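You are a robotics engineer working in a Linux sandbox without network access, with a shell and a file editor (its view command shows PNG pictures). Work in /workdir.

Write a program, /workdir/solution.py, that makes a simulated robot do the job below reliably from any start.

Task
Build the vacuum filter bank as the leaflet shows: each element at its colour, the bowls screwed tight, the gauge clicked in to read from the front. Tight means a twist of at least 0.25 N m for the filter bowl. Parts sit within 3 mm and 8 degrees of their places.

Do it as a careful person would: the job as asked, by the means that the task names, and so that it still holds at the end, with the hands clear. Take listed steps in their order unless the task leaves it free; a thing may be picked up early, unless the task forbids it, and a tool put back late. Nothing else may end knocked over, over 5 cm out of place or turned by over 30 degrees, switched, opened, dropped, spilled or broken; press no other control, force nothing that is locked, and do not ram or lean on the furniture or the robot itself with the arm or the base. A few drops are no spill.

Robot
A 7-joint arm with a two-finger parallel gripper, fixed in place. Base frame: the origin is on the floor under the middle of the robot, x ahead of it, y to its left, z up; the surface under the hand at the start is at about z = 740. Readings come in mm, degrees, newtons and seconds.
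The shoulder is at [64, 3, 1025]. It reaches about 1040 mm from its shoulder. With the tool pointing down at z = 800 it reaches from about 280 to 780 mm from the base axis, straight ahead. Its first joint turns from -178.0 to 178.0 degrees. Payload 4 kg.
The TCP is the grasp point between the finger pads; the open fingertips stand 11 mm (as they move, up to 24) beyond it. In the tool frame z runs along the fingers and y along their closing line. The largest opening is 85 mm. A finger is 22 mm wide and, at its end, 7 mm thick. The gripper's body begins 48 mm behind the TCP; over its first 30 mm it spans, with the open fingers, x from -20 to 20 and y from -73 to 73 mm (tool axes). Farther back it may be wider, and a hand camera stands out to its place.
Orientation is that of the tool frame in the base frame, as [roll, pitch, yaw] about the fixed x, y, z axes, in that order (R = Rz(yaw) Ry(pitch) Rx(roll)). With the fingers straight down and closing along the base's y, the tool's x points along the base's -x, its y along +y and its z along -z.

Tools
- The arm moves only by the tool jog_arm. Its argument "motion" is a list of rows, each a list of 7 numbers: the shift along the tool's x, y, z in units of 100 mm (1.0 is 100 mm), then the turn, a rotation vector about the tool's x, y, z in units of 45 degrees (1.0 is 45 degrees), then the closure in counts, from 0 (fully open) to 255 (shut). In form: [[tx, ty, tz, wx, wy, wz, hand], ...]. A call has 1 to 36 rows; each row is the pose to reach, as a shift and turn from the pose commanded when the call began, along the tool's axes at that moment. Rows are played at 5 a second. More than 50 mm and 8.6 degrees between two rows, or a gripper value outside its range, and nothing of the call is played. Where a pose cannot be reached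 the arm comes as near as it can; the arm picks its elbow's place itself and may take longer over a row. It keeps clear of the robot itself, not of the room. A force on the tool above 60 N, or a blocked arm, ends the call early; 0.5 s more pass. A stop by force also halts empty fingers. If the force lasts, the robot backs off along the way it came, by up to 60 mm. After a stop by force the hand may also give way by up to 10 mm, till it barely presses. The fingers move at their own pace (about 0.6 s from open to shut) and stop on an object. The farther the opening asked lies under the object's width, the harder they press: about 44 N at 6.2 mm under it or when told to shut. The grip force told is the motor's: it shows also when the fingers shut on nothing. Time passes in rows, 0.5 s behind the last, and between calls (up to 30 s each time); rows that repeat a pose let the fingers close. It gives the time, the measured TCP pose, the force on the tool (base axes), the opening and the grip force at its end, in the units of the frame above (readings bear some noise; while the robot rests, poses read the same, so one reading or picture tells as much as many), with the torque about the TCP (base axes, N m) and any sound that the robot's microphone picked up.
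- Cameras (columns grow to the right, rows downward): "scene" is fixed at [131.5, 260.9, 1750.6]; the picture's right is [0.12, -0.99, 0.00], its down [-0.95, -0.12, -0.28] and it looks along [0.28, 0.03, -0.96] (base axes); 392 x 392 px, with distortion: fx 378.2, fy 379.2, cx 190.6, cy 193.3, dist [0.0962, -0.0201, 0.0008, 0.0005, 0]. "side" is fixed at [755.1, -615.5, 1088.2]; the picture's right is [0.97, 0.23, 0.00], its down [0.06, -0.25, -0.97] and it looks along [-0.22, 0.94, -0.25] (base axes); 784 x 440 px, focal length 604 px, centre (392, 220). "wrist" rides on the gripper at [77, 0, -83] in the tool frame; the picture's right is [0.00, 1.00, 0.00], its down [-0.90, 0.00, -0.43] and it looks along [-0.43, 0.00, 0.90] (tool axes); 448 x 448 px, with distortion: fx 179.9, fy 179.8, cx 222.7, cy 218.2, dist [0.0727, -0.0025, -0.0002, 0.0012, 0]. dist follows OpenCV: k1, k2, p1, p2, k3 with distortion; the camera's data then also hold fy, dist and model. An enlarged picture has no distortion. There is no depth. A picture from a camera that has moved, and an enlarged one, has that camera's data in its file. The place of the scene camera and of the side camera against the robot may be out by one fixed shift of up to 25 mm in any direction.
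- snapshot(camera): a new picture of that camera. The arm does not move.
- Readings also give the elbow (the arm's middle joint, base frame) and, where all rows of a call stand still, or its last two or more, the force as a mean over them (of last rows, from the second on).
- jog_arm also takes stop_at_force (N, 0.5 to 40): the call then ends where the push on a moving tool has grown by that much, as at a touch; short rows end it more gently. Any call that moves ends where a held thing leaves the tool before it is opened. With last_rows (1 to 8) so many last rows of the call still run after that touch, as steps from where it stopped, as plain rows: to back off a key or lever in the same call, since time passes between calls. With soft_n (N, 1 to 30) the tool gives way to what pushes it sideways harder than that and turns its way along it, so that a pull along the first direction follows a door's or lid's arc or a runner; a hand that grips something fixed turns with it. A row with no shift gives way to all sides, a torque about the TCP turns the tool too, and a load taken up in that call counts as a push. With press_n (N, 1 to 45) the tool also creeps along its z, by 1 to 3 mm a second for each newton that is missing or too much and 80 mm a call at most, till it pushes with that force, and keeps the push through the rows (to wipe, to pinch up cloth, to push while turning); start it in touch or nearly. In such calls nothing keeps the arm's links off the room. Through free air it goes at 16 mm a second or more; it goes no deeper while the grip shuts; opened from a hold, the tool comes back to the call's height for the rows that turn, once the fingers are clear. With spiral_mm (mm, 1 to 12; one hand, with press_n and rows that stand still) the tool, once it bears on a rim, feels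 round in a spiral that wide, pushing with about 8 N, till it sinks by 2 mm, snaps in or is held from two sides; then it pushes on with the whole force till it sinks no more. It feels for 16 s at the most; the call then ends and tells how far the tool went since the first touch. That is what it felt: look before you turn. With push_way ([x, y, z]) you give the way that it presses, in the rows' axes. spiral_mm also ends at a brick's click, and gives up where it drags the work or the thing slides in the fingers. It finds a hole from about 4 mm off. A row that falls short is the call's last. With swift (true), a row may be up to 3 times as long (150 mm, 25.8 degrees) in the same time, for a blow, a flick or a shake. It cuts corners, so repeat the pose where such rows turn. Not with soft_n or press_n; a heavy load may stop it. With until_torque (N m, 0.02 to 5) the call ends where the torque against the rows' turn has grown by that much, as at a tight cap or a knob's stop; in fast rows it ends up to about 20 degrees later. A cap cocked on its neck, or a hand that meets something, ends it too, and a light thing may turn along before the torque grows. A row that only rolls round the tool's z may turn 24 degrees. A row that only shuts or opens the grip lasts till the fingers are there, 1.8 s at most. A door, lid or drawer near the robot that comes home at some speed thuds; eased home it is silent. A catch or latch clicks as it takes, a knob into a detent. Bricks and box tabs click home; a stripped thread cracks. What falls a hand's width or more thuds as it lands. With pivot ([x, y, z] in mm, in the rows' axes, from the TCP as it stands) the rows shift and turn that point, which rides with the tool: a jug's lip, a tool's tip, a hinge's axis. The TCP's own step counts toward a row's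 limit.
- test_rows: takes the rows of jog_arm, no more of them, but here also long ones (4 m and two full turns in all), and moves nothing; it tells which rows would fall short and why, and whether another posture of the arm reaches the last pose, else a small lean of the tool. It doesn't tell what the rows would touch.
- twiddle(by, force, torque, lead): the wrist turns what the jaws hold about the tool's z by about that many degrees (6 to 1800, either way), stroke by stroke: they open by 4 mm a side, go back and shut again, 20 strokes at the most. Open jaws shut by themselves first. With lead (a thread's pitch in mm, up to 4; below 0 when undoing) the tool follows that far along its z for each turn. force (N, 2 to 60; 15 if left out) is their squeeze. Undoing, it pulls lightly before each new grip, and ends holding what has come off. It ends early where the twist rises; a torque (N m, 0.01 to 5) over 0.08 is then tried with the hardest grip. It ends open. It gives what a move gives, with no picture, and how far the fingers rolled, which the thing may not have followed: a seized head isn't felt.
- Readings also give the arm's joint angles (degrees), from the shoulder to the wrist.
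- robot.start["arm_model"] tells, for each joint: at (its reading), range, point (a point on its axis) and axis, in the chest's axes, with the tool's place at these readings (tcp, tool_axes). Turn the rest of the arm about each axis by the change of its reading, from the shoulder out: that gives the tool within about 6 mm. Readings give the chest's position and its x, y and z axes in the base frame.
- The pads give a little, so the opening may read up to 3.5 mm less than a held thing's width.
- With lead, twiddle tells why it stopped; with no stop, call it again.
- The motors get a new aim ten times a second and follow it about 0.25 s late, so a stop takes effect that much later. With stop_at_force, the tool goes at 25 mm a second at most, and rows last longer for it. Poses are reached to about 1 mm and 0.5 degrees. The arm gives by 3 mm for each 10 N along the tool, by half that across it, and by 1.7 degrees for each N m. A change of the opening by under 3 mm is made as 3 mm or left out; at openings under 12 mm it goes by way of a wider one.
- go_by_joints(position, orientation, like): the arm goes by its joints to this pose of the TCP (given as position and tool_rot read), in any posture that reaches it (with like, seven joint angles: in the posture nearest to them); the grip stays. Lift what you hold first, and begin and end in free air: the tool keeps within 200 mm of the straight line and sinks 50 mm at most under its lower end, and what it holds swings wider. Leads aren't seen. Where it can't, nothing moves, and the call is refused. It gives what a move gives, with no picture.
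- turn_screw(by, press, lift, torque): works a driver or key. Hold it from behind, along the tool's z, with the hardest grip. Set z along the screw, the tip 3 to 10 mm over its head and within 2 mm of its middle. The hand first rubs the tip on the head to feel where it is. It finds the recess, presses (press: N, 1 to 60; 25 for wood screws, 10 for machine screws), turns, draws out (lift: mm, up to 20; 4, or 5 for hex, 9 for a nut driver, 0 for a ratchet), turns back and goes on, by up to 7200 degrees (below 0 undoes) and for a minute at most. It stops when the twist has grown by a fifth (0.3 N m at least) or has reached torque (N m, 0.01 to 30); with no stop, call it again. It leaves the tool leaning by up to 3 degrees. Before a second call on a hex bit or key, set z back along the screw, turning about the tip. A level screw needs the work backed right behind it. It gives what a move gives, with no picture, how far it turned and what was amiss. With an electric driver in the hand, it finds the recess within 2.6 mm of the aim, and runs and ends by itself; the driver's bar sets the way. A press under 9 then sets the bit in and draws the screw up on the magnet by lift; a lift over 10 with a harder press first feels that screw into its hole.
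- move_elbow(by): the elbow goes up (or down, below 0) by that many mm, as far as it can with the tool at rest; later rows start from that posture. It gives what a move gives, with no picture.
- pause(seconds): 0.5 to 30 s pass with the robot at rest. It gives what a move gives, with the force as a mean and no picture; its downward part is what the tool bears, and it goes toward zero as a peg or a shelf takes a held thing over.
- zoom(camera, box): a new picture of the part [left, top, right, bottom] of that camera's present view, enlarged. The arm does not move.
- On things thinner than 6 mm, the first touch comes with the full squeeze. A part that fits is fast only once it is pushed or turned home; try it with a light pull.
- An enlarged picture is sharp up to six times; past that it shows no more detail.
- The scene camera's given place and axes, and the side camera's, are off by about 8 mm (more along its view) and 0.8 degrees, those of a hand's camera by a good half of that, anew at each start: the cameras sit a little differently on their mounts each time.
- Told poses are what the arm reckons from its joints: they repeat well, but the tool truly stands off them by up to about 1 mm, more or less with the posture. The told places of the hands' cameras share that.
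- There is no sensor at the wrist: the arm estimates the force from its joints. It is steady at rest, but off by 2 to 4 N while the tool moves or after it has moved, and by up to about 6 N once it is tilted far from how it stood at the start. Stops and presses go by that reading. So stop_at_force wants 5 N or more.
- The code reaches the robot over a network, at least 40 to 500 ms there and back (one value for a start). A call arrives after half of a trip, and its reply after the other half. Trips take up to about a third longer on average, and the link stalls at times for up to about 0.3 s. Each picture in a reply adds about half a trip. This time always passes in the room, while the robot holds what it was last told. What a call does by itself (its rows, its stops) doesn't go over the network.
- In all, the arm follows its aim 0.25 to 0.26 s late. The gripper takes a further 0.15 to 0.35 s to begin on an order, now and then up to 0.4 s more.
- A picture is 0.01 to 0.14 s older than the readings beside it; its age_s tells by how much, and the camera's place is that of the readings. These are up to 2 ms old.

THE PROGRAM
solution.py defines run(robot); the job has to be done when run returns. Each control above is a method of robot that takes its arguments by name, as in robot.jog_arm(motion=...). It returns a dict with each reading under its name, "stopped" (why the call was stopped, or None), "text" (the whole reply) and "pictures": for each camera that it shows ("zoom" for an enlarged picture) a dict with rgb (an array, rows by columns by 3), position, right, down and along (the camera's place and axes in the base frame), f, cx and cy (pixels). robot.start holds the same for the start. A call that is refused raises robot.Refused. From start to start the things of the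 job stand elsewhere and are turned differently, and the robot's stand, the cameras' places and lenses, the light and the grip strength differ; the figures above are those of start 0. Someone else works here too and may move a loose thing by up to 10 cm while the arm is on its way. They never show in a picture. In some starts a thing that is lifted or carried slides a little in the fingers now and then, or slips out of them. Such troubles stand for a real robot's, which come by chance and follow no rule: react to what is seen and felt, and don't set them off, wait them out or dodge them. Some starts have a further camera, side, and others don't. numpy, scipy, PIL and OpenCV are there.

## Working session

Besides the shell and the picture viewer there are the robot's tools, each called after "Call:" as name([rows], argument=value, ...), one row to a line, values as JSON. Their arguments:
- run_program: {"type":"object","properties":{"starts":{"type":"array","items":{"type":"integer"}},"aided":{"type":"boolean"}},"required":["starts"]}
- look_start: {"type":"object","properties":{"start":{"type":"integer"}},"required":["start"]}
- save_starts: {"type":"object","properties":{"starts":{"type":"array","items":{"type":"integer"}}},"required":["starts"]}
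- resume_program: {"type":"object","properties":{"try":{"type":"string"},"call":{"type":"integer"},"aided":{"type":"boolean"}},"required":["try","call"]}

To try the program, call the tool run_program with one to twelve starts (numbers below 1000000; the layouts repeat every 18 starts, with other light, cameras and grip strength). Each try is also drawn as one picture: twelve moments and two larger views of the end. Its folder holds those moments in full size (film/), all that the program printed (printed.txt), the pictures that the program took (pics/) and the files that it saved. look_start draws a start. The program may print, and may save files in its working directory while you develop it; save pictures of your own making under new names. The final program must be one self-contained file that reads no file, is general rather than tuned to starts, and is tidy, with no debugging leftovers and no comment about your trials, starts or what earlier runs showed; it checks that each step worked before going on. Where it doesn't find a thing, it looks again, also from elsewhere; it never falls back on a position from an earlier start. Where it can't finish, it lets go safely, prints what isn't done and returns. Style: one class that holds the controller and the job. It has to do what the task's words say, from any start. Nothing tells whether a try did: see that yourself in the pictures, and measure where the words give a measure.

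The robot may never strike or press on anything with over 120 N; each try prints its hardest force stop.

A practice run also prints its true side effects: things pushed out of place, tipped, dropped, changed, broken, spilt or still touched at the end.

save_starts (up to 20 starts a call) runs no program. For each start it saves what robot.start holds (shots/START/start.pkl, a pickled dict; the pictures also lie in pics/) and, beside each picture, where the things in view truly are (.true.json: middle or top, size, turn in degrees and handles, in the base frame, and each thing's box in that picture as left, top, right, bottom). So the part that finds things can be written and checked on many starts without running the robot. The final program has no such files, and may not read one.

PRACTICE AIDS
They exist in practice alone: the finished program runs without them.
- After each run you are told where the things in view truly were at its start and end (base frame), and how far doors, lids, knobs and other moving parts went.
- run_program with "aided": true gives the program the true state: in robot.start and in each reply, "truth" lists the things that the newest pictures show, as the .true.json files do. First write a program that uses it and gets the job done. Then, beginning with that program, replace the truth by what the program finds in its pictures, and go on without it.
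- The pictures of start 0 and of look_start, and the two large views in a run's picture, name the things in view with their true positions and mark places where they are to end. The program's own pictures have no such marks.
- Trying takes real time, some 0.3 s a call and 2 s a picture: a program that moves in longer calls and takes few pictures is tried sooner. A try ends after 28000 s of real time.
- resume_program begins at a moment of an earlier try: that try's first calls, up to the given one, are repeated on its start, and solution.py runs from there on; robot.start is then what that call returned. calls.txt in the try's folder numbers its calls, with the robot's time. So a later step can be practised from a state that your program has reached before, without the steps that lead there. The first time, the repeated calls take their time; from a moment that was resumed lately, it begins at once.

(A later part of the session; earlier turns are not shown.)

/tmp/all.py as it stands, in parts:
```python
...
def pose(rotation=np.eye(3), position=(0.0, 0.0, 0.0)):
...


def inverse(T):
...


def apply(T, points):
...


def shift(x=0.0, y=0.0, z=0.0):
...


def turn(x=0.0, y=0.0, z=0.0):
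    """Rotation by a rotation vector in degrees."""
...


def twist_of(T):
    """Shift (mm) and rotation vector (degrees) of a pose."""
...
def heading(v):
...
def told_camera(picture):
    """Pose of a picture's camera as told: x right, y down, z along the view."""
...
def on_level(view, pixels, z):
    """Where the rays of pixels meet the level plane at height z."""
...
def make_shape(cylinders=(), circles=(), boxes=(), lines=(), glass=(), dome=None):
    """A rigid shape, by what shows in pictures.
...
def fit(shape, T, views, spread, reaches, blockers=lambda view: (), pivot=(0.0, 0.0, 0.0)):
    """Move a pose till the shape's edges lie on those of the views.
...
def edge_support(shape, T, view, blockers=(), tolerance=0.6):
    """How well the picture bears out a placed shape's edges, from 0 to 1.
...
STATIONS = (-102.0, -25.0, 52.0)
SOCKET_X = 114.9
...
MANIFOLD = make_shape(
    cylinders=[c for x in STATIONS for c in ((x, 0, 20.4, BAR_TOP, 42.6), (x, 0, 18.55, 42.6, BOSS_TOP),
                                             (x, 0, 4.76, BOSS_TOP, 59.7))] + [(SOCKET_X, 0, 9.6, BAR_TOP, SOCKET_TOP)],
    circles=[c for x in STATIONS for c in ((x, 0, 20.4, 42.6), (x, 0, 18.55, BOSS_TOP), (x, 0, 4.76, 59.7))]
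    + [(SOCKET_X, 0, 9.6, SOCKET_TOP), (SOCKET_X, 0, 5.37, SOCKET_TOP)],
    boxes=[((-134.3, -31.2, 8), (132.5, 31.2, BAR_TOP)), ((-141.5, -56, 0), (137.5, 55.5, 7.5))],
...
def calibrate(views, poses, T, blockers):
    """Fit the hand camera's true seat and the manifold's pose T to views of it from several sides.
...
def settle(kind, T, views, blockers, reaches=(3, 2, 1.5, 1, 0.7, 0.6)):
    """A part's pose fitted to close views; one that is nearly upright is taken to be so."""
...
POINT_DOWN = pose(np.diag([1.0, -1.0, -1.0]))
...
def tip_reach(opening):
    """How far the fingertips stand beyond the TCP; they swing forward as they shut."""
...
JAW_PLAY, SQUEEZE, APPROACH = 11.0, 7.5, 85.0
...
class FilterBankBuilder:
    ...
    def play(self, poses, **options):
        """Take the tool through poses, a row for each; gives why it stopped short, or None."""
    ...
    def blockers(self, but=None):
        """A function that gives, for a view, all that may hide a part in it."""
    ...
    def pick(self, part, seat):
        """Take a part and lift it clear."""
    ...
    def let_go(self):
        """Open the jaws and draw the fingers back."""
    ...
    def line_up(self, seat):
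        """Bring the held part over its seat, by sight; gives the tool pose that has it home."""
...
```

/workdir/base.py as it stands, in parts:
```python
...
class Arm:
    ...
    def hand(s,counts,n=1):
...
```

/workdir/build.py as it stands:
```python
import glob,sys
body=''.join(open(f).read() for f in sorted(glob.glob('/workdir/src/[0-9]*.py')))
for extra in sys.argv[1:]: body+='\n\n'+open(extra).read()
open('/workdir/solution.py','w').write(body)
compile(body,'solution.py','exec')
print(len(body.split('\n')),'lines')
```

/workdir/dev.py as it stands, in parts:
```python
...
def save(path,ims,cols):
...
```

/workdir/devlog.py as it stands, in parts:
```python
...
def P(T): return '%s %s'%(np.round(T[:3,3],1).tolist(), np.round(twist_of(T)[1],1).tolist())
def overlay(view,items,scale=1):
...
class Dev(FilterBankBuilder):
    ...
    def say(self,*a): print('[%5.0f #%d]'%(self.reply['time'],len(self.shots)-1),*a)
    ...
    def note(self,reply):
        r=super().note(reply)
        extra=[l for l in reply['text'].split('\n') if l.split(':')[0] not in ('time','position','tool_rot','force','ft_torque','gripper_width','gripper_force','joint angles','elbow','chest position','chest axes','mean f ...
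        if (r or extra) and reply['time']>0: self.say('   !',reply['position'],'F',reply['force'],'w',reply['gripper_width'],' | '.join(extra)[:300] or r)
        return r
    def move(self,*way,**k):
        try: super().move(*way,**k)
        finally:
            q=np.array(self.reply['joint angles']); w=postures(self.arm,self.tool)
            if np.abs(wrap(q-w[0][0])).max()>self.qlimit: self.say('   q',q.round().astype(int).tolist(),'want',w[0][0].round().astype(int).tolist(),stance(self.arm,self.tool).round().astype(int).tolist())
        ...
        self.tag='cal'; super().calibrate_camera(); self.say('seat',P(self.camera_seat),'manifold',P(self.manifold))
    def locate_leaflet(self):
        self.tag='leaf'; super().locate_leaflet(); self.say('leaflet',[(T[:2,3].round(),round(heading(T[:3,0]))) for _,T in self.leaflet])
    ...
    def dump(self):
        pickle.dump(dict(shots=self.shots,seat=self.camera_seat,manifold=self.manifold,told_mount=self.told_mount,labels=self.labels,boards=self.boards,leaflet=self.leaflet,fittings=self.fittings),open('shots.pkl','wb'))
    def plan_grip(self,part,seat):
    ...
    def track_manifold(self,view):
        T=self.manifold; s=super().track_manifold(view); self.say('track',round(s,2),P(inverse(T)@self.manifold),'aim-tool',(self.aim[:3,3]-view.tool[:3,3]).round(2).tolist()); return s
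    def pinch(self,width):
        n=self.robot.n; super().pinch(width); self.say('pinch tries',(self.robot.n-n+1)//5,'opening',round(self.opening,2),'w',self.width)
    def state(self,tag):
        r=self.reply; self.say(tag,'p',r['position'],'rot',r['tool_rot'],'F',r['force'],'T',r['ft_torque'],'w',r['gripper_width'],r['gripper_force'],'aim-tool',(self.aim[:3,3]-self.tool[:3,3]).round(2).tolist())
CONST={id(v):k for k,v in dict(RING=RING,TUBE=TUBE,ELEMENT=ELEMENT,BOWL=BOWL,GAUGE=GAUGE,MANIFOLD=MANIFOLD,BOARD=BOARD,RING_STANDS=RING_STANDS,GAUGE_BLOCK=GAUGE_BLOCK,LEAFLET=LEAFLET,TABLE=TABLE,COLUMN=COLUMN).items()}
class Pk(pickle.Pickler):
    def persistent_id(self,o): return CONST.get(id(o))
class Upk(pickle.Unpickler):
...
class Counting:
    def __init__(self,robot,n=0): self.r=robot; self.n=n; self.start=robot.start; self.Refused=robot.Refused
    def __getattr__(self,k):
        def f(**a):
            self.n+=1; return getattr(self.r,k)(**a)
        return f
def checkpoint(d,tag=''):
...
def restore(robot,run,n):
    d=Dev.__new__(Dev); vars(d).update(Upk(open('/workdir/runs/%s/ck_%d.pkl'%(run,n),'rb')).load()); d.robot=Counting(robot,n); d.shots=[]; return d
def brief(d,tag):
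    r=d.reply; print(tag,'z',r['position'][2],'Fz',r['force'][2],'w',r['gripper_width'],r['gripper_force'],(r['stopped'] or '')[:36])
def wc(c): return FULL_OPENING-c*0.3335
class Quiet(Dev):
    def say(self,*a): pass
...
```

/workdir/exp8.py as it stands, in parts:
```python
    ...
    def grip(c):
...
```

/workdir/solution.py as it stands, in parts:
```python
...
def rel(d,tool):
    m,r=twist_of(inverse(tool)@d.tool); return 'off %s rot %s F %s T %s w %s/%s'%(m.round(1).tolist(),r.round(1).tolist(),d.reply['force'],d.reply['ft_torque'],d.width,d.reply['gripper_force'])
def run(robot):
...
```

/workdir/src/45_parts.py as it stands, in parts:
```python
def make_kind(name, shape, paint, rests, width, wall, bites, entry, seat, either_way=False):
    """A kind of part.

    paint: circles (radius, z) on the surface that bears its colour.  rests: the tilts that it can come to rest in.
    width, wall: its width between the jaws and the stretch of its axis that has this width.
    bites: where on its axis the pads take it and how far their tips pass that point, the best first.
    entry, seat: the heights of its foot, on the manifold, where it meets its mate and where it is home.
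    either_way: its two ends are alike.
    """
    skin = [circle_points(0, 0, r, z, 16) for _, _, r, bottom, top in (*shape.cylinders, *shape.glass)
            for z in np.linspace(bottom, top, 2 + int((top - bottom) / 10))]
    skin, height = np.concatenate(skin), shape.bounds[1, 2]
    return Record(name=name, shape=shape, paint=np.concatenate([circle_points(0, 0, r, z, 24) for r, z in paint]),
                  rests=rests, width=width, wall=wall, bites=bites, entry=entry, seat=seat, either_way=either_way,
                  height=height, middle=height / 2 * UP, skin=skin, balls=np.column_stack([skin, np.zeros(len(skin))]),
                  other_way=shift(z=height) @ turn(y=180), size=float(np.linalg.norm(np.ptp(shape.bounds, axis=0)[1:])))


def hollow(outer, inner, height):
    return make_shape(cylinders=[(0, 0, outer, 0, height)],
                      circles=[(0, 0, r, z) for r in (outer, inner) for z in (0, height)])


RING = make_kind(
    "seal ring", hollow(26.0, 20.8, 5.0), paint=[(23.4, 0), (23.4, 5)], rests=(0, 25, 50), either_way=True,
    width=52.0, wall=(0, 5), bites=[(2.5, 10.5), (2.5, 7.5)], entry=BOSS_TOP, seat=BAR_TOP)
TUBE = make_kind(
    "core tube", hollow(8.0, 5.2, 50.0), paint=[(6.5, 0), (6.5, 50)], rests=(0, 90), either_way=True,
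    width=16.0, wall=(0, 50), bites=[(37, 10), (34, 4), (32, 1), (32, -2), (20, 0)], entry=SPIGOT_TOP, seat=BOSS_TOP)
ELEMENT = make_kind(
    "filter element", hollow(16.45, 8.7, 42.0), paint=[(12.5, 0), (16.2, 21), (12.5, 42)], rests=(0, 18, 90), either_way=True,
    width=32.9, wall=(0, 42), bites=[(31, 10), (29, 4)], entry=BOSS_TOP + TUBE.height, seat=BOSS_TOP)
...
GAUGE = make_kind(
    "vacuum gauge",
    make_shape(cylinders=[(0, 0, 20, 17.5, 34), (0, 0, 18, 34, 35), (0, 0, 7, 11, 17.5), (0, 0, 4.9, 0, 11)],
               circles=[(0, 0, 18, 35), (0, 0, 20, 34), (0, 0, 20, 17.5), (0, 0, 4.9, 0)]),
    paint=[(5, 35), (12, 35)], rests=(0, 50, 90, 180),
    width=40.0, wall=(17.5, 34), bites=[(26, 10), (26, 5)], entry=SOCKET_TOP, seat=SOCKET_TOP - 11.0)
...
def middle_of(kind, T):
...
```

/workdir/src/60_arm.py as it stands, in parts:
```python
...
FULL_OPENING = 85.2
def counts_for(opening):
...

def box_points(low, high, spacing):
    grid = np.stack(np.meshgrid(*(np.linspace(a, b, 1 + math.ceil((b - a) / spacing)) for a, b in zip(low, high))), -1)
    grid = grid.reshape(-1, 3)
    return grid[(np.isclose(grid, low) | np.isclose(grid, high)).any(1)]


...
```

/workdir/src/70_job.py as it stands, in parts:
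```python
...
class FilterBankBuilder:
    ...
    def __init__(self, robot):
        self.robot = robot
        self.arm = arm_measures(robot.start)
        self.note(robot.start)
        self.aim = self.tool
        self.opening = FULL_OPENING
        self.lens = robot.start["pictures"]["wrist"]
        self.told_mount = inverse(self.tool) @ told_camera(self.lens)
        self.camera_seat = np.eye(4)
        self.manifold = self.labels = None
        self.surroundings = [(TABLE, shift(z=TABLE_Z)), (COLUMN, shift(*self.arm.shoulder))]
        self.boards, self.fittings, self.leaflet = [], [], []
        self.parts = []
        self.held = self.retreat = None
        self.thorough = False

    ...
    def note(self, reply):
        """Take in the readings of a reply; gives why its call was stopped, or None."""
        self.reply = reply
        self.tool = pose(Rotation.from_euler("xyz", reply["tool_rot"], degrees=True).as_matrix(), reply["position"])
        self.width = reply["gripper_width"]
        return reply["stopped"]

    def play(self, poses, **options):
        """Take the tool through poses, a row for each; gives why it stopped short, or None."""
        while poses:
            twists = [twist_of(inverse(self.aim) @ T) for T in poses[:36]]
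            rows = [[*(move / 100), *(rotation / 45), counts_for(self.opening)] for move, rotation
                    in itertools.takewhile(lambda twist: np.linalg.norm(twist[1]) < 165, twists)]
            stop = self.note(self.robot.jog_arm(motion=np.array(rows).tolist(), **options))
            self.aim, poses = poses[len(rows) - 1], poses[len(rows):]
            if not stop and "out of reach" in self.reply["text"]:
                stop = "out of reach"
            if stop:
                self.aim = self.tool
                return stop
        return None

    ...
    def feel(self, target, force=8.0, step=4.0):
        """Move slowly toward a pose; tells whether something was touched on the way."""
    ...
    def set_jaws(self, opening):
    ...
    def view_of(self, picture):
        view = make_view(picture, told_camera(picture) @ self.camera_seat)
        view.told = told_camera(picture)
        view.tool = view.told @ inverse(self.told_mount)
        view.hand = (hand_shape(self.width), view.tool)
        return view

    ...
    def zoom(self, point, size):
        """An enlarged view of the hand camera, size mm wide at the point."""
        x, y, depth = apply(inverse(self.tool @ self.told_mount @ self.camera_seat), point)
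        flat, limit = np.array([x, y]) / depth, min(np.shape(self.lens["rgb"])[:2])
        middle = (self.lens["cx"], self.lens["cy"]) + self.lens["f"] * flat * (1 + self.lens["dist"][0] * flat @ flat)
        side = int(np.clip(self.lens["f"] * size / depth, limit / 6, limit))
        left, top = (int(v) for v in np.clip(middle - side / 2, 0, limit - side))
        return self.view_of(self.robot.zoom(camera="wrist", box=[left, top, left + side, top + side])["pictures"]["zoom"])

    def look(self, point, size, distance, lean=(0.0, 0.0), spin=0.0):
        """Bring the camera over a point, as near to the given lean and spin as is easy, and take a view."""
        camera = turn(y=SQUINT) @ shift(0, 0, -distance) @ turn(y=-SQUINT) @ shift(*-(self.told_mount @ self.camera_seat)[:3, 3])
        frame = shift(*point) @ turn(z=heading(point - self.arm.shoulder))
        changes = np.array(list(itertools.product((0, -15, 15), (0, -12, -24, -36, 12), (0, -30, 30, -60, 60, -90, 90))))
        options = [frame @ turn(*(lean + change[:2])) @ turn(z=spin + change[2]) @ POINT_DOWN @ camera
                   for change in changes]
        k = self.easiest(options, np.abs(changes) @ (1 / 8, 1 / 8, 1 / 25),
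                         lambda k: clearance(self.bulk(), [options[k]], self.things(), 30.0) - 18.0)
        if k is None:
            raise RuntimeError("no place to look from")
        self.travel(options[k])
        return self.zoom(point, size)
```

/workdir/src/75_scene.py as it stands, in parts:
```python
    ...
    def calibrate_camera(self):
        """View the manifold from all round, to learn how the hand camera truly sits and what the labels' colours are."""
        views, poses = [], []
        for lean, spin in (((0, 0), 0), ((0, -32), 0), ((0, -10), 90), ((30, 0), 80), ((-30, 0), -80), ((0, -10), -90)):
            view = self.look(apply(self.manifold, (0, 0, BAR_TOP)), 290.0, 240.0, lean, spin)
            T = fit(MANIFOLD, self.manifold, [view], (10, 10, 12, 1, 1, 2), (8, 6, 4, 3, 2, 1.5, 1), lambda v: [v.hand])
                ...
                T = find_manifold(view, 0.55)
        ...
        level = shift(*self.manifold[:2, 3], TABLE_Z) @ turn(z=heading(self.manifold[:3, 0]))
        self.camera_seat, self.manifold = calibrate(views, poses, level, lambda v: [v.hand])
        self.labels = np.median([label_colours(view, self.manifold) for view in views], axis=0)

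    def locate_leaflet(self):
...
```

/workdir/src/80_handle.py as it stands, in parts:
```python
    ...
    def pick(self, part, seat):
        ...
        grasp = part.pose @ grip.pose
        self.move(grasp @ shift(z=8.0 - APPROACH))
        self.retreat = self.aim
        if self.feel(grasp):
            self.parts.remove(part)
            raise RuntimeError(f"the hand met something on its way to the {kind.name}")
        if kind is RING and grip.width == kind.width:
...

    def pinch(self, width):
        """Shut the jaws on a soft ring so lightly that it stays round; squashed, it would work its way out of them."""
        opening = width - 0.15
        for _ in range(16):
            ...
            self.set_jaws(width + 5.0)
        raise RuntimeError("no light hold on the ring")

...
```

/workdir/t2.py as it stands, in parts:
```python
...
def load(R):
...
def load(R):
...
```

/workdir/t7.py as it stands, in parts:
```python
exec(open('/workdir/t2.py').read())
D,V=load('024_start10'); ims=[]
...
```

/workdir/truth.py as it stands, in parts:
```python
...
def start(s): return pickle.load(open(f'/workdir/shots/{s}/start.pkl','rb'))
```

View /workdir/v/a.png

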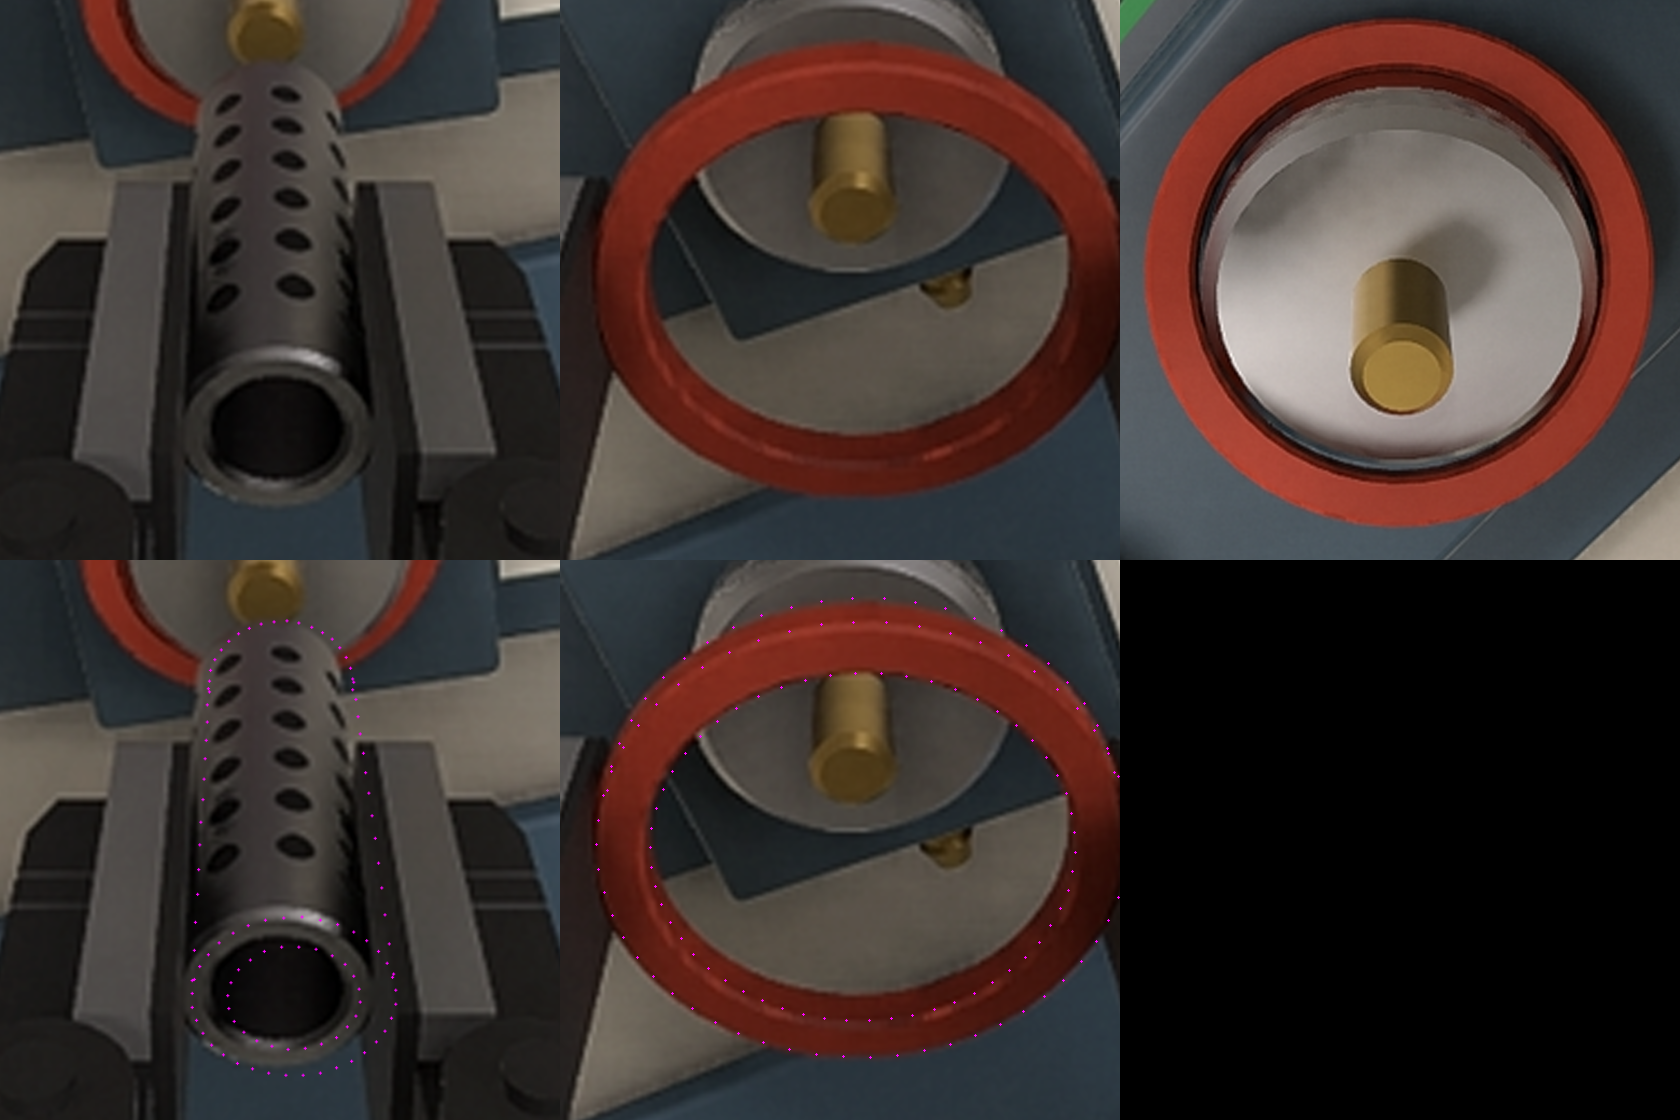

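```bash
cd /workdir; ls runs/*/shots.pkl; cat > t8.py <<'E'
exec(open('/workdir/t2.py').read())
def fingers(w,x=11,a=1.5,b=6.8):
    h,tip=w/2,tip_reach(w)
    L=[((x,s*(h+y),tip-30),(x,s*(h+y),tip-2)) for s in (-1,1) for y in (a,b)]
    return make_shape(boxes=[((0,0,-300),(1,1,-299))],lines=L+L)
for R in sys.argv[1:]:
    D,V=load(R); C=[v for v in V if v.tag=='cal']; M=D['manifold']
    print(R,'seat',[x.round(2) for x in twist_of(D['seat'])])
    for v in C:
        T=fit(MANIFOLD,M,[v],(10,10,10,2,2,2),(1.5,1,.7,.6,.6,.5),lambda v:[v.hand],(0,0,30))
        # as camera error
        E=inverse(v.camera)@M@inverse(T)@v.camera; m,r=twist_of(E)
        off=apply(inverse(v.tool),apply(T,(0,0,30)))-apply(inverse(v.tool),apply(M,(0,0,30)))
        w=Record(**{**vars(v),'camera':inverse(v.tool)@v.camera}); F=fingers(85.2)
        TF=fit(F,np.eye(4),[w],(2,3,.01,.01,.01,.01),(2.5,1.5,1,.7,.5))
        print('  cam',m.round(1),r.round(2),'target off',off.round(2),'fingers',TF[:3,3].round(2),round(edge_support(F,TF,w),2))
E
python3 t8.py 017_start10 010_start4 009_start0 009_start2 006_start11
```

```text
runs/004_start10/shots.pkl
runs/005_start2/shots.pkl
runs/005_start4/shots.pkl
runs/005_start5/shots.pkl
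runs/005_start7/shots.pkl
runs/006_start11/shots.pkl
runs/007_start10/shots.pkl
runs/008_start10/shots.pkl
runs/009_start0/shots.pkl
runs/009_start2/shots.pkl
runs/010_start10/shots.pkl
runs/010_start4/shots.pkl
runs/011_start10/shots.pkl
runs/012_start10/shots.pkl
runs/017_start10/shots.pkl
runs/021_start10/shots.pkl
runs/024_start10/shots.pkl
017_start10 seat [array([-3.18,  1.34,  2.02]), array([-0.  ,  0.15,  0.37])]
  cam [ 0.7 -0.9 -0.2] [-0.19 -0.09 -0.  ] target off [-0.04 -0.32 -0.14] fingers [ 0.06 -1.53 -0.  ] 0.9
  cam [-0.  -0.4 -0.1] [-0.09 -0.02 -0.  ] target off [-0.08  0.11 -0.09] fingers [ 0.05 -1.53 -0.  ] 0.89
  cam [ 0.7 -0.3 -0. ] [-0.07 -0.13 -0.06] target off [-0.04 -0.14 -0.11] fingers [ 0.06 -1.53 -0.  ] 0.88
  cam [-0.3  0.7 -0.1] [0.11 0.04 0.  ] target off [0.1  0.11 0.34] fingers [ 0.05 -1.52  0.  ] 0.89
  cam [-0.9 -0.2  0.2] [-0.02  0.19  0.04] target off [-0.02  0.07 -0.2 ] fingers [ 0.09 -1.56 -0.  ] 0.88
  cam [0.1 0.1 0.2] [ 0.02 -0.02  0.  ] target off [ 0.13 -0.04 -0.15] fingers [ 0.12 -1.54  0.  ] 0.83
010_start4 seat [array([ -0.13,   4.22, -10.51]), array([-0.15, -0.23,  0.03])]
  cam [-0.1  0.5  0.2] [ 0.12  0.02 -0.  ] target off [0.06 0.02 0.06] fingers [ 0.49 -0.03  0.  ] 0.52
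  cam [-0.3  0.9  0.1] [ 0.29  0.03 -0.03] target off [-0.37  0.24  0.27] fingers [ 0.5  -0.03  0.  ] 0.54
  cam [ 0.2  0.5 -0.1] [0.12 0.02 0.  ] target off [-0.03 -0.22  0.3 ] fingers [ 0.49 -0.06  0.  ] 0.52
  cam [-0.6  1.   0.5] [0.17 0.07 0.07] target off [0.39 0.18 0.03] fingers [ 0.52 -0.08  0.  ] 0.55
  cam [0.  1.  1.1] [ 0.22  0.08 -0.03] target off [ 0.47 -0.27 -0.54] fingers [ 0.54 -0.07  0.  ] 0.57
  cam [0.  0.3 0.5] [ 0.16 -0.01 -0.02] target off [-0.18  0.02 -0.28] fingers [ 0.52 -0.06  0.  ] 0.54
009_start0 seat [array([-3.49,  0.76, -6.47]), array([ 0.15, -0.1 , -0.63])]
  cam [-0.2 -0.5 -0.1] [-0.1  -0.01 -0.02] target off [-0.03  0.25 -0.11] fingers [-0.14  0.55 -0.  ] 0.27
  cam [ 0.   0.1 -0.1] [ 0.02 -0.    0.01] target off [-0.   -0.04  0.15] fingers [-0.18  0.51 -0.  ] 0.31
  cam [-0.1  0.2 -0.1] [ 0.01  0.01 -0.  ] target off [0.11 0.11 0.18] fingers [-0.2   0.57 -0.  ] 0.28
  cam [0.5 0.  0.3] [ 0.03 -0.08 -0.02] target off [ 0.02 -0.15 -0.27] fingers [-0.03  0.67 -0.  ] 0.19
  cam [-0.2  0.6  0.3] [ 0.15  0.08 -0.  ] target off [ 0.04 -0.15 -0.03] fingers [-0.12  0.53 -0.  ] 0.32
  cam [-0.5 -0.3  0.1] [-0.04  0.09  0.04] target off [-0.05  0.05 -0.26] fingers [-0.04  0.56 -0.  ] 0.32
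009_start2 seat [array([-0.8 , -0.36, 10.1 ]), array([-0.36,  0.2 ,  0.77])]
  cam [ 1.1 -0.8 -0.2] [-0.18 -0.22 -0.08] target off [-0.1  -0.12 -0.18] fingers [0. 0. 0.] 0.0
  cam [0.5 0.2 0.1] [ 0.02 -0.05 -0.01] target off [ 0.16 -0.25  0.02] fingers [0. 0. 0.] 0.0
  cam [ 1.  -0.4 -0.2] [-0.06 -0.16 -0.08] target off [-0.21 -0.23 -0.01] fingers [0. 0. 0.] 0.0
  cam [-0.5  0.5  0.8] [ 0.15  0.06 -0.01] target off [ 0.14  0.27 -0.51] fingers [0. 0. 0.] 0.0
  cam [-0.8 -0.4 -0.7] [-0.11  0.17 -0.  ] target off [-0.21  0.11  0.47] fingers [0. 0. 0.] 0.0
  cam [ 0.5 -0.  -0.1] [-0.05 -0.12 -0.04] target off [0.16 0.06 0.09] fingers [0. 0. 0.] 0.0Traceback (most recent call last):
  File "/workdir/t8.py", line 7, in <module>
    D,V=load(R); C=[v for v in V if v.tag=='cal']; M=D['manifold']
        ~~~~^^^
  File "<string>", line 11, in load
  File "<string>", line 6, in load
TypeError: list indices must be integers or slices, not str
```

```bash
cd /workdir; cat > t9.py <<'E'
exec(open('/workdir/t8.py').read().split('for R in')[0])
D0,V0=load('017_start10'); M=D0['manifold']
D1,V1=load('024_start10')
print([ (k,np.round(v,1)) for k,v in V0[0].shot['pic'].items() if k!='rgb'])
print([ (k,np.round(v,2)) for k,v in V0[3].shot['pic'].items() if k!='rgb'])
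for v in V0[:14]+V1:
    P0=apply(M,(0,0,30)); c=on_level(v,v.size/2,770); xs=np.clip(apply(inverse(M),c)[0],-102,115); P0=apply(M,(xs,0,30))
    if np.linalg.norm(c-P0)>150: continue
    T=fit(MANIFOLD,M,[v],(10,10,10,.01,.01,.01),(3,2,1.5,1,.7,.6),lambda v:[v.hand],(xs,0,30))
    off=v.camera[:3,:3].T@(T[:3,3]-M[:3,3])
    w=Record(**{**vars(v),'camera':inverse(v.tool)@v.camera}); F=fingers(v.shot['width'])
    TF=fit(F,np.eye(4),[w],(2,3,.01,.01,.01,.01),(2.5,1.5,1,.7,.5))
    print(v.tag,'d',np.linalg.norm(v.camera[:3,3]-P0).round(),'off cam',off.round(2),round(edge_support(MANIFOLD,T,v,[v.hand]),2),'fingers',v.shot['width'],TF[:2,3].round(2),round(edge_support(F,TF,w),2))
E
python3 t9.py
```

```text
Traceback (most recent call last):
  File "/workdir/t9.py", line 4, in <module>
    print([ (k,np.round(v,1)) for k,v in V0[0].shot['pic'].items() if k!='rgb'])
               ~~~~~~~~^^^^^
numpy._core._exceptions._UFuncNoLoopError: ufunc 'multiply' did not contain a loop with signature matching types (dtype('<U6'), dtype('float64')) -> None
```

```bash
cd /workdir; sed -i 's/np.round(v,1))/v)/; s/np.round(v,2))/v)/' t9.py; python3 t9.py
```

```text
[('position', array([ 520.6,  121.9, 1202.6])), ('right', array([ 0.2567, -0.9665, -0.0029])), ('down', array([-0.8733, -0.2332,  0.4278])), ('along', array([-0.4141, -0.1073, -0.9039])), ('f', 179.9), ('cx', 222.7), ('cy', 218.2), ('fy', 179.8), ('dist', array([ 0.0727, -0.0025, -0.0002,  0.0012,  0.    ])), ('model', 'radial'), ('age_s', 0.125)]
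[('position', array([ 386.5,  -57.7, 1000.7])), ('right', array([ 0.6732, -0.6799,  0.2911])), ('down', array([-0.7394, -0.6262,  0.2472])), ('along', array([ 0.0143, -0.3816, -0.9242])), ('f', 362.0), ('cx', 221.9), ('cy', 342.7), ('age_s', 0.104)]
start d 432.0 off cam [ 0.33  0.03 -0.6 ] 0.74 fingers 85.1 [0. 0.] 0.0
cal d 240.0 off cam [-0.29  0.07  0.01] 0.76 fingers 85.1 [ 0.12 -1.54] 0.88
cal d 241.0 off cam [ 0.1   0.11 -0.05] 0.81 fingers 85.1 [ 0.11 -1.53] 0.88
cal d 241.0 off cam [-0.13  0.06 -0.01] 0.78 fingers 85.1 [ 0.11 -1.53] 0.88
cal d 237.0 off cam [ 0.1  -0.25  0.38] 0.8 fingers 85.1 [ 0.12 -1.53] 0.89
cal d 239.0 off cam [ 0.07  0.08 -0.11] 0.8 fingers 85.1 [ 0.15 -1.56] 0.88
cal d 241.0 off cam [-0.04 -0.04 -0.22] 0.8 fingers 85.1 [ 0.17 -1.54] 0.84
survey d 350.0 off cam [-0.01  0.05 -0.3 ] 0.75 fingers 85.1 [ 0.12 -1.56] 0.73
hold d 167.0 off cam [ 0.24  0.03 -0.13] 0.65 fingers 51.3 [-0.26 -1.36] 0.89
hold d 160.0 off cam [ 0.43  0.29 -0.01] 0.64 fingers 51.3 [-0.26 -1.35] 0.88
after d 172.0 off cam [0.58 0.07 0.22] 0.47 fingers 62.7 [ 0.57 -1.42] 0.3
confirm d 213.0 off cam [0. 0. 0.] 0.0 fingers 62.7 [ 0.02 -0.1 ] 0.07
hold d 173.0 off cam [-0.11  0.03  0.28] 0.72 fingers 52.1 [-0.26 -1.32] 0.89
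hold d 163.0 off cam [-0.44 -0.03  0.08] 0.74 fingers 52.1 [-0.28 -1.36] 0.89
after d 173.0 off cam [-0.41 -0.1   0.39] 0.43 fingers 63.1 [ 0.31 -1.4 ] 0.34
hold d 178.0 off cam [-0.1   0.41  0.38] 0.7 fingers 51.7 [-0.13 -1.32] 0.87
hold d 168.0 off cam [-0.27  0.04  0.29] 0.69 fingers 51.7 [-0.13 -1.32] 0.89
after d 176.0 off cam [-0.17 -0.02  0.32] 0.54 fingers 62.7 [ 0.27 -1.4 ] 0.28
hold d 200.0 off cam [0.15 0.12 0.03] 0.61 fingers 15.6 [-2.6  -1.17] 0.75
```

```bash
cd /workdir; cat > t10.py <<'E'
exec(open('/workdir/t8.py').read().split('for R in')[0])
D1,V1=load('024_start10'); v=V1[-1]
print(v.tool.round(3)); print(D1['manifold'].round(2)); print(D1['told_mount'].round(3))
D0,V0=load('017_start10')
for k,T,_ in V0[-1].shot['parts']: print(k,T[:3,3].round(1))
ims=[]
for R in ('017_start10','010_start4','009_start0'):
    D,V=load(R); v=[v for v in V if v.tag=='cal'][0]
    im=overlay(v,[(fingers(85.2),v.tool)],2); ims.append(im[400:])
save('/workdir/v/a.png',ims,2)
E
python3 t10.py
```

```text
[[-2.56000e-01 -9.67000e-01  2.00000e-03  4.56381e+02]
 [-9.67000e-01  2.56000e-01  0.00000e+00  8.97600e+00]
 [-1.00000e-03 -2.00000e-03 -1.00000e+00  8.73605e+02]
 [ 0.00000e+00  0.00000e+00  0.00000e+00  1.00000e+00]]
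[[-1.0000e-01  1.0000e+00 -0.0000e+00  4.4763e+02]
 [-1.0000e+00 -1.0000e-01  0.0000e+00 -9.3390e+01]
 [ 0.0000e+00  0.0000e+00  1.0000e+00  7.3928e+02]
 [ 0.0000e+00  0.0000e+00  0.0000e+00  1.0000e+00]]
[[-2.0000e-03 -9.0200e-01 -4.3100e-01  7.7156e+01]
 [ 1.0000e+00 -1.0000e-03 -2.0000e-03 -3.5600e-01]
 [ 1.0000e-03 -4.3100e-01  9.0200e-01 -8.2736e+01]
 [ 0.0000e+00  0.0000e+00  0.0000e+00  1.0000e+00]]
seal ring [382.1 219.9 756.8]
seal ring [382.1 134.9 756.7]
seal ring [382.  305.  757.2]
filter element [512.3 167.  746.9]
filter element [528.2 220.1 747. ]
filter element [531.1 340.1 747.3]
filter bowl [ 503.4 -485.4  748.8]
filter bowl [ 503.5 -315.4  749. ]
filter bowl [ 503.4 -400.4  748.9]
vacuum gauge [ 398.6 -400.2  751.3]
core tube [456.1 220.  747.1]
core tube [329.9 304.2 746.8]
```

View /workdir/v/a.png

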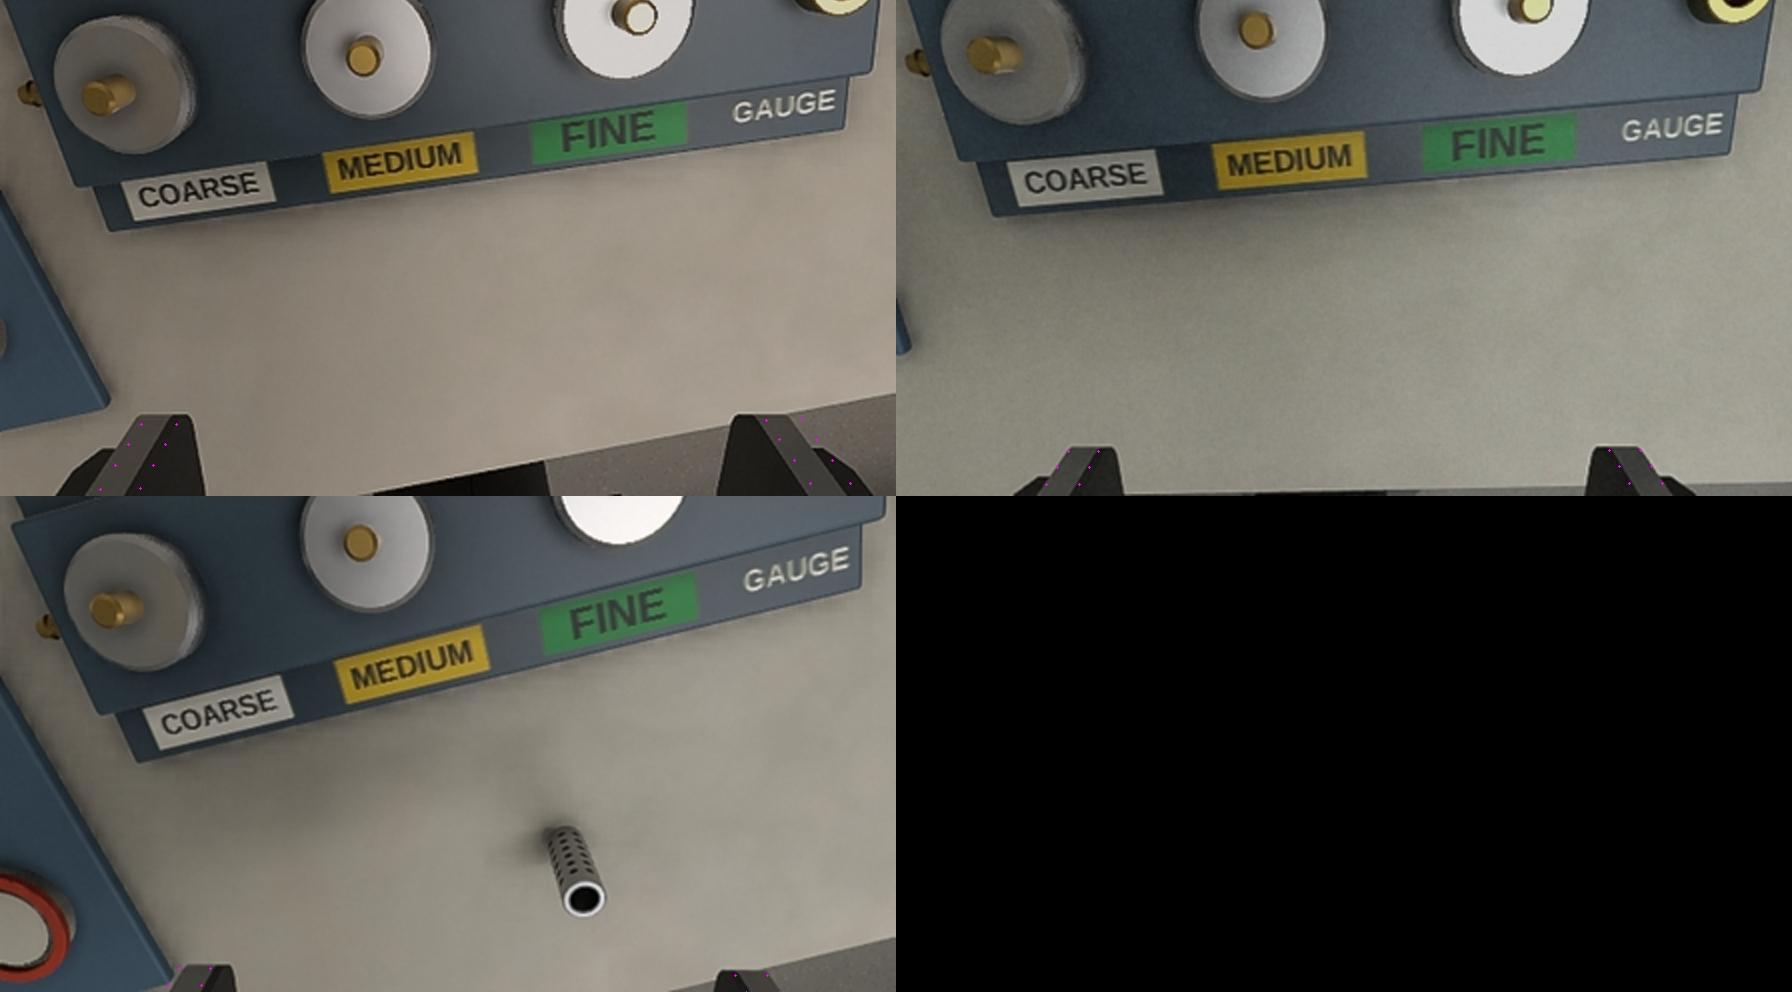

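```bash
cd /workdir; python3 - <<'E'
import re
p='/workdir/src/70_job.py'; s=open(p).read()
old=s[s.index('        self.note(robot.start)'):s.index('        self.manifold = self.labels')]
s=s.replace(old,'''        self.jaws = self.camera_seat = np.eye(4)
        self.note(robot.start)
        self.opening = FULL_OPENING
        self.lens = robot.start["pictures"]["wrist"]
        self.mount = inverse(self.tool) @ told_camera(self.lens)
''')
s=s.replace('''        self.tool = pose(Rotation.from_euler("xyz", reply["tool_rot"], degrees=True).as_matrix(), reply["position"])
''','''        told = pose(Rotation.from_euler("xyz", reply["tool_rot"], degrees=True).as_matrix(), reply["position"])
        self.tool = told @ self.jaws
''')
old=s[s.index('        while poses:'):s.index('    def move(self')]
s=s.replace(old,'''        origin = self.tool
        while poses:
            twists = [twist_of(self.jaws @ inverse(origin) @ T @ inverse(self.jaws)) for T in poses[:36]]
            rows = [[*(move / 100), *(rotation / 45), counts_for(self.opening)] for move, rotation
                    in itertools.takewhile(lambda twist: np.linalg.norm(twist[1]) < 165, twists)]
            stop = self.note(self.robot.jog_arm(motion=np.array(rows).tolist(), **options))
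            if stop or "out of reach" in self.reply["text"]:
                return stop or "out of reach"
            origin, poses = poses[len(rows) - 1], poses[len(rows):]
        return None

''')
s=s.replace("        self.aim = self.tool\n","").replace("self.aim","self.tool")
s=s.replace("view.tool = view.told @ inverse(self.told_mount)","view.tool = view.camera @ inverse(self.mount)")
s=s.replace("self.tool @ self.told_mount @ self.camera_seat","self.tool @ self.mount").replace("(self.told_mount @ self.camera_seat)[:3, 3]","self.mount[:3, 3]")
open(p,'w').write(s)
for f in ('75_scene','80_handle','85_fit'):
    p='/workdir/src/%s.py'%f; s=open(p).read()
    s=s.replace("self.aim","self.tool").replace("self.told_mount","self.mount")
    if f=='75_scene':
        s=s.replace('''        self.camera_seat, self.manifold = calibrate(views, poses, level, lambda v: [v.hand])
''','''        self.camera_seat, self.manifold = calibrate(views, poses, level, lambda v: [v.hand])
        self.mount = self.mount @ self.camera_seat
''')
        s=s.replace('''    def locate_leaflet(self):''','''    def calibrate_jaws(self):
        """Look at the fingers, to learn how far to the side of the told TCP they truly meet."""
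        self.set_jaws(40.0)
        view = self.zoom(self.tool[:3, 3], 90.0)
        view.camera = inverse(self.tool) @ view.camera
        T = fit(finger_sides(self.width), np.eye(4), [view], (2, 3, 0.01, 0.01, 0.01, 0.01), (2.5, 1.5, 1, 0.7, 0.5))
        if edge_support(finger_sides(self.width), T, view) < 0.5:
            raise RuntimeError("the fingers are not seen well enough")
        self.jaws = self.jaws @ shift(y=T[1, 3])
        self.mount = shift(y=-T[1, 3]) @ view.camera
        self.note(self.reply)

    def locate_leaflet(self):''')
    if f=='80_handle':
        old=s[s.index("        self.move(grasp @ shift(z=8.0 - APPROACH))"):s.index("            self.parts.remove(part)\n            raise RuntimeError(f\"the hand met")]
        s=s.replace(old,'''        self.retreat = self.tool
        if self.feel(grasp @ shift(z=-22.0)) or self.feel(grasp):
''')
        old=s[s.index("        opening = width - 0.15"):s.index("        raise RuntimeError(\"no light hold")]
        s=s.replace(old,'''        self.set_jaws(width - 2.0)
        opening = self.width - 0.2
        for _ in range(20):
            self.set_jaws(width + 5.0)
            self.set_jaws(opening)
            force = np.mean([self.reply["gripper_force"]] + [self.robot.pause(seconds=0.5)["gripper_force"] for _ in range(3)])
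            if 0.45 < force < 1.2:
                return
            opening += np.clip((force - 0.9) / 7.0, -0.2, 0.5)
''')
    open(p,'w').write(s)
p='/workdir/src/60_arm.py'; s=open(p).read()
s=s.replace('''def box_points(''','''def finger_sides(opening):
    """The long edges of the fingertips' pale sides, which face the hand camera."""
    h, tip = opening / 2, tip_reach(opening)
    return make_shape(boxes=[((0, 0, -200), (1, 1, -199))],
                      lines=[((11, s * (h + y), tip - 34), (11, s * (h + y), tip - 1)) for s in (-1, 1) for y in (1.5, 6.8)])


def box_points(''')
open(p,'w').write(s)
p='/workdir/src/45_parts.py'; s=open(p).read()
s=s.replace('''def hollow(outer, inner, height):
    return make_shape(cylinders=[(0, 0, outer, 0, height)],
                      circles=[(0, 0, r, z) for r in (outer, inner) for z in (0, height)])''','''def hollow(outer, inner, height, bevel=0.0):
    return make_shape(cylinders=[(0, 0, outer, 0, height)],
                      circles=[(0, 0, r, z) for r in (outer, inner) for z in (bevel, height - bevel)])''')
open(p,'w').write(s)
p='/workdir/devlog.py'; s=open(p).read()
s=s.replace("told_mount=self.told_mount","told_mount=self.mount@inverse(self.camera_seat)")
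s=s.replace(",'aim-tool',(self.aim[:3,3]-view.tool[:3,3]).round(2).tolist()",",'tool-view',(self.tool[:3,3]-view.tool[:3,3]).round(2).tolist()").replace(",'aim-tool',(self.aim[:3,3]-self.tool[:3,3]).round(2).tolist()","")
s=s.replace("    def pinch(self,width):\n        n=self.robot.n; super().pinch(width); self.say('pinch tries',(self.robot.n-n+1)//5,'opening',round(self.opening,2),'w',self.width)",
"    def pinch(self,width):\n        n=len(self.robot.log)\n        try: super().pinch(width)\n        finally:\n            L=self.robot.log[n:]; self.say('pinch',L[0],'|',*['%.2f:%.1f/%.2f'%(wc(L[i+1][0]),L[i+1][1],np.mean([x[2] for x in L[i+1:i+5]])) for i in range(1,len(L),5)])\n    def calibrate_jaws(self):\n        self.tag='jaws'; super().calibrate_jaws(); self.say('jaws',self.jaws[1,3].round(2))")
s=s.replace("self.r=robot; self.n=n;","self.r=robot; self.n=n; self.log=[];").replace("self.n+=1; return getattr(self.r,k)(**a)","self.n+=1; r=getattr(self.r,k)(**a); self.log.append((round(a['motion'][-1][6],2) if 'motion' in a else 0,r.get('gripper_width'),r.get('gripper_force'))); return r")
s=s.replace("d.robot=Counting(robot,n); d.shots=[]; return d","d.robot=Counting(robot,n); d.shots=[]\n    if not hasattr(d,'mount'): d.mount=d.told_mount@d.camera_seat; d.jaws=np.eye(4)\n    return d")
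open(p,'w').write(s)
E
cat > t11.py <<'E'
exec(open('/workdir/t2.py').read())
D,V=load('024_start10')
for outer,inner,b in ((26,20.8,0),(26,20.8,0.7),(26,21,0.8),(25.8,21,0.8),(26,21.2,0.8),(26,21,1.2)):
    S=hollow(outer,inner,5,b); out=[]
    for n in (1,2,5,6,9,10):
        v=V[n]; w=Record(**{**vars(v),'camera':inverse(v.tool)@v.camera}); f=[(v.hand[0],shift(y=-1.35))]
        T0=V[4*(n//4)+1].shot['held'][1]; T=shift(y=-1.3)@T0
        T=fit(S,T,[w],(3,1,3,.3,5,.3),(2,1.5,1,.7,.5,.5),lambda _:f,RING.middle)
        out.append('%.2f %s'%(edge_support(S,T,w,f,.35),(middle_of(RING,T)-middle_of(RING,T0)).round(1).tolist()))
    print(outer,inner,b,*out)
E
python3 t11.py
```

```text
26 20.8 0 0.69 [0.1, -1.3, 0.6] 0.69 [-0.0, -1.3, 0.6] 0.72 [-0.1, -1.3, 0.7] 0.74 [-0.3, -1.3, 0.8] 0.64 [0.1, -1.4, 1.1] 0.66 [0.2, -1.4, 1.1]
26 20.8 0.7 0.72 [0.5, -1.3, -0.6] 0.69 [0.5, -1.3, -0.5] 0.69 [0.3, -1.3, -0.4] 0.72 [0.2, -1.3, -0.3] 0.68 [0.3, -1.4, 0.3] 0.67 [0.5, -1.3, 0.2]
26 21 0.8 0.67 [0.5, -1.3, -0.3] 0.67 [0.4, -1.3, -0.1] 0.69 [0.3, -1.3, 0.0] 0.72 [0.1, -1.3, 0.3] 0.67 [0.4, -1.4, 0.4] 0.67 [0.5, -1.3, 0.2]
25.8 21 0.8 0.67 [0.9, -1.3, -0.6] 0.68 [0.9, -1.3, -0.5] 0.70 [0.6, -1.3, -0.0] 0.72 [0.6, -1.3, -0.1] 0.67 [0.9, -1.4, -0.2] 0.66 [1.0, -1.4, -0.3]
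26 21.2 0.8 0.67 [0.5, -1.3, -0.3] 0.67 [0.4, -1.3, -0.1] 0.69 [0.3, -1.3, 0.0] 0.72 [0.1, -1.3, 0.3] 0.67 [0.4, -1.4, 0.4] 0.67 [0.5, -1.3, 0.2]
26 21 1.2 0.67 [0.6, -1.3, 0.1] 0.70 [0.5, -1.3, 0.2] 0.71 [0.3, -1.3, 0.6] 0.70 [0.3, -1.3, 0.5] 0.64 [0.5, -1.4, 0.7] 0.65 [0.5, -1.3, 0.8]
```

```bash
cd /workdir; sed -i 's/hollow(26.0, 20.8, 5.0)/hollow(26.0, 20.9, 5.0, bevel=0.7)/' src/45_parts.py
cat > exp9.py <<'E'
def rel(d,tool):
    m,r=twist_of(inverse(tool)@d.tool); return 'off %s rot %s F %s T %s w %s/%s'%(m.round(1).tolist(),r.round(1).tolist(),d.reply['force'],d.reply['ft_torque'],d.width,d.reply['gripper_force'])
def run(robot):
    d=restore(robot,'017_start10',88)
    try:
        d.calibrate_jaws()
        for kind in (RING,TUBE,ELEMENT):
            for k,x in enumerate(STATIONS if kind is not GAUGE else [SOCKET_X]):
                part=[p for p in d.parts if p.kind is kind and not p.placed and p.station in (None,k)][0]
                seat=shift(x,0,kind.seat)
                d.pick(part,seat); tool=d.line_up(seat)
                d.move(shift(z=kind.entry-kind.seat+4)@tool); d.say('pre',rel(d,tool))
                t=d.feel(shift(z=part.grip.short+1 if kind is RING else -2)@tool,8.0,2.5); d.say('in',t,rel(d,tool))
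                if k==0 and kind is not RING:
                    for i in range(6):
                        d.play([shift(z=-1.5)@d.tool]*3); d.say(' push',rel(d,tool))
                        if d.reply['force'][2]>22: break
                    d.play([shift(z=4)@d.tool]*3); d.say(' relax',rel(d,tool))
                if kind is RING:
                    d.held=None; d.set_jaws(60); home=d.manifold@seat
                    tool=shift(*home[:3,3])@shift(z=5+tip_reach(43.5))@turn(z=heading(d.tool[:3,0]))@POINT_DOWN
                    d.move(shift(z=16)@tool); d.set_jaws(43.5); d.move(shift(z=13)@tool); d.say('press0',rel(d,tool))
                    t=d.feel(shift(z=-4)@tool,10.0,2.5); d.say('press',t,rel(d,tool))
                    d.move(shift(z=50)@tool)
                else: d.let_go()
                part.placed=True; part.pose=d.manifold@seat
                v=d.zoom(middle_of(kind,part.pose),110); d.shots[-1]['tag']='after'
                T=settle(kind,part.pose,[v],d.blockers(part)); d.say('after',P(inverse(part.pose)@T),round(edge_support(kind.shape,T,v,d.blockers(part)(v),.5),2))
            checkpoint(d,kind.name)
    except Exception: traceback.print_exc()
    d.dump()
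E
python3 build.py devlog.py exp9.py
```

```text
1493 lines
```

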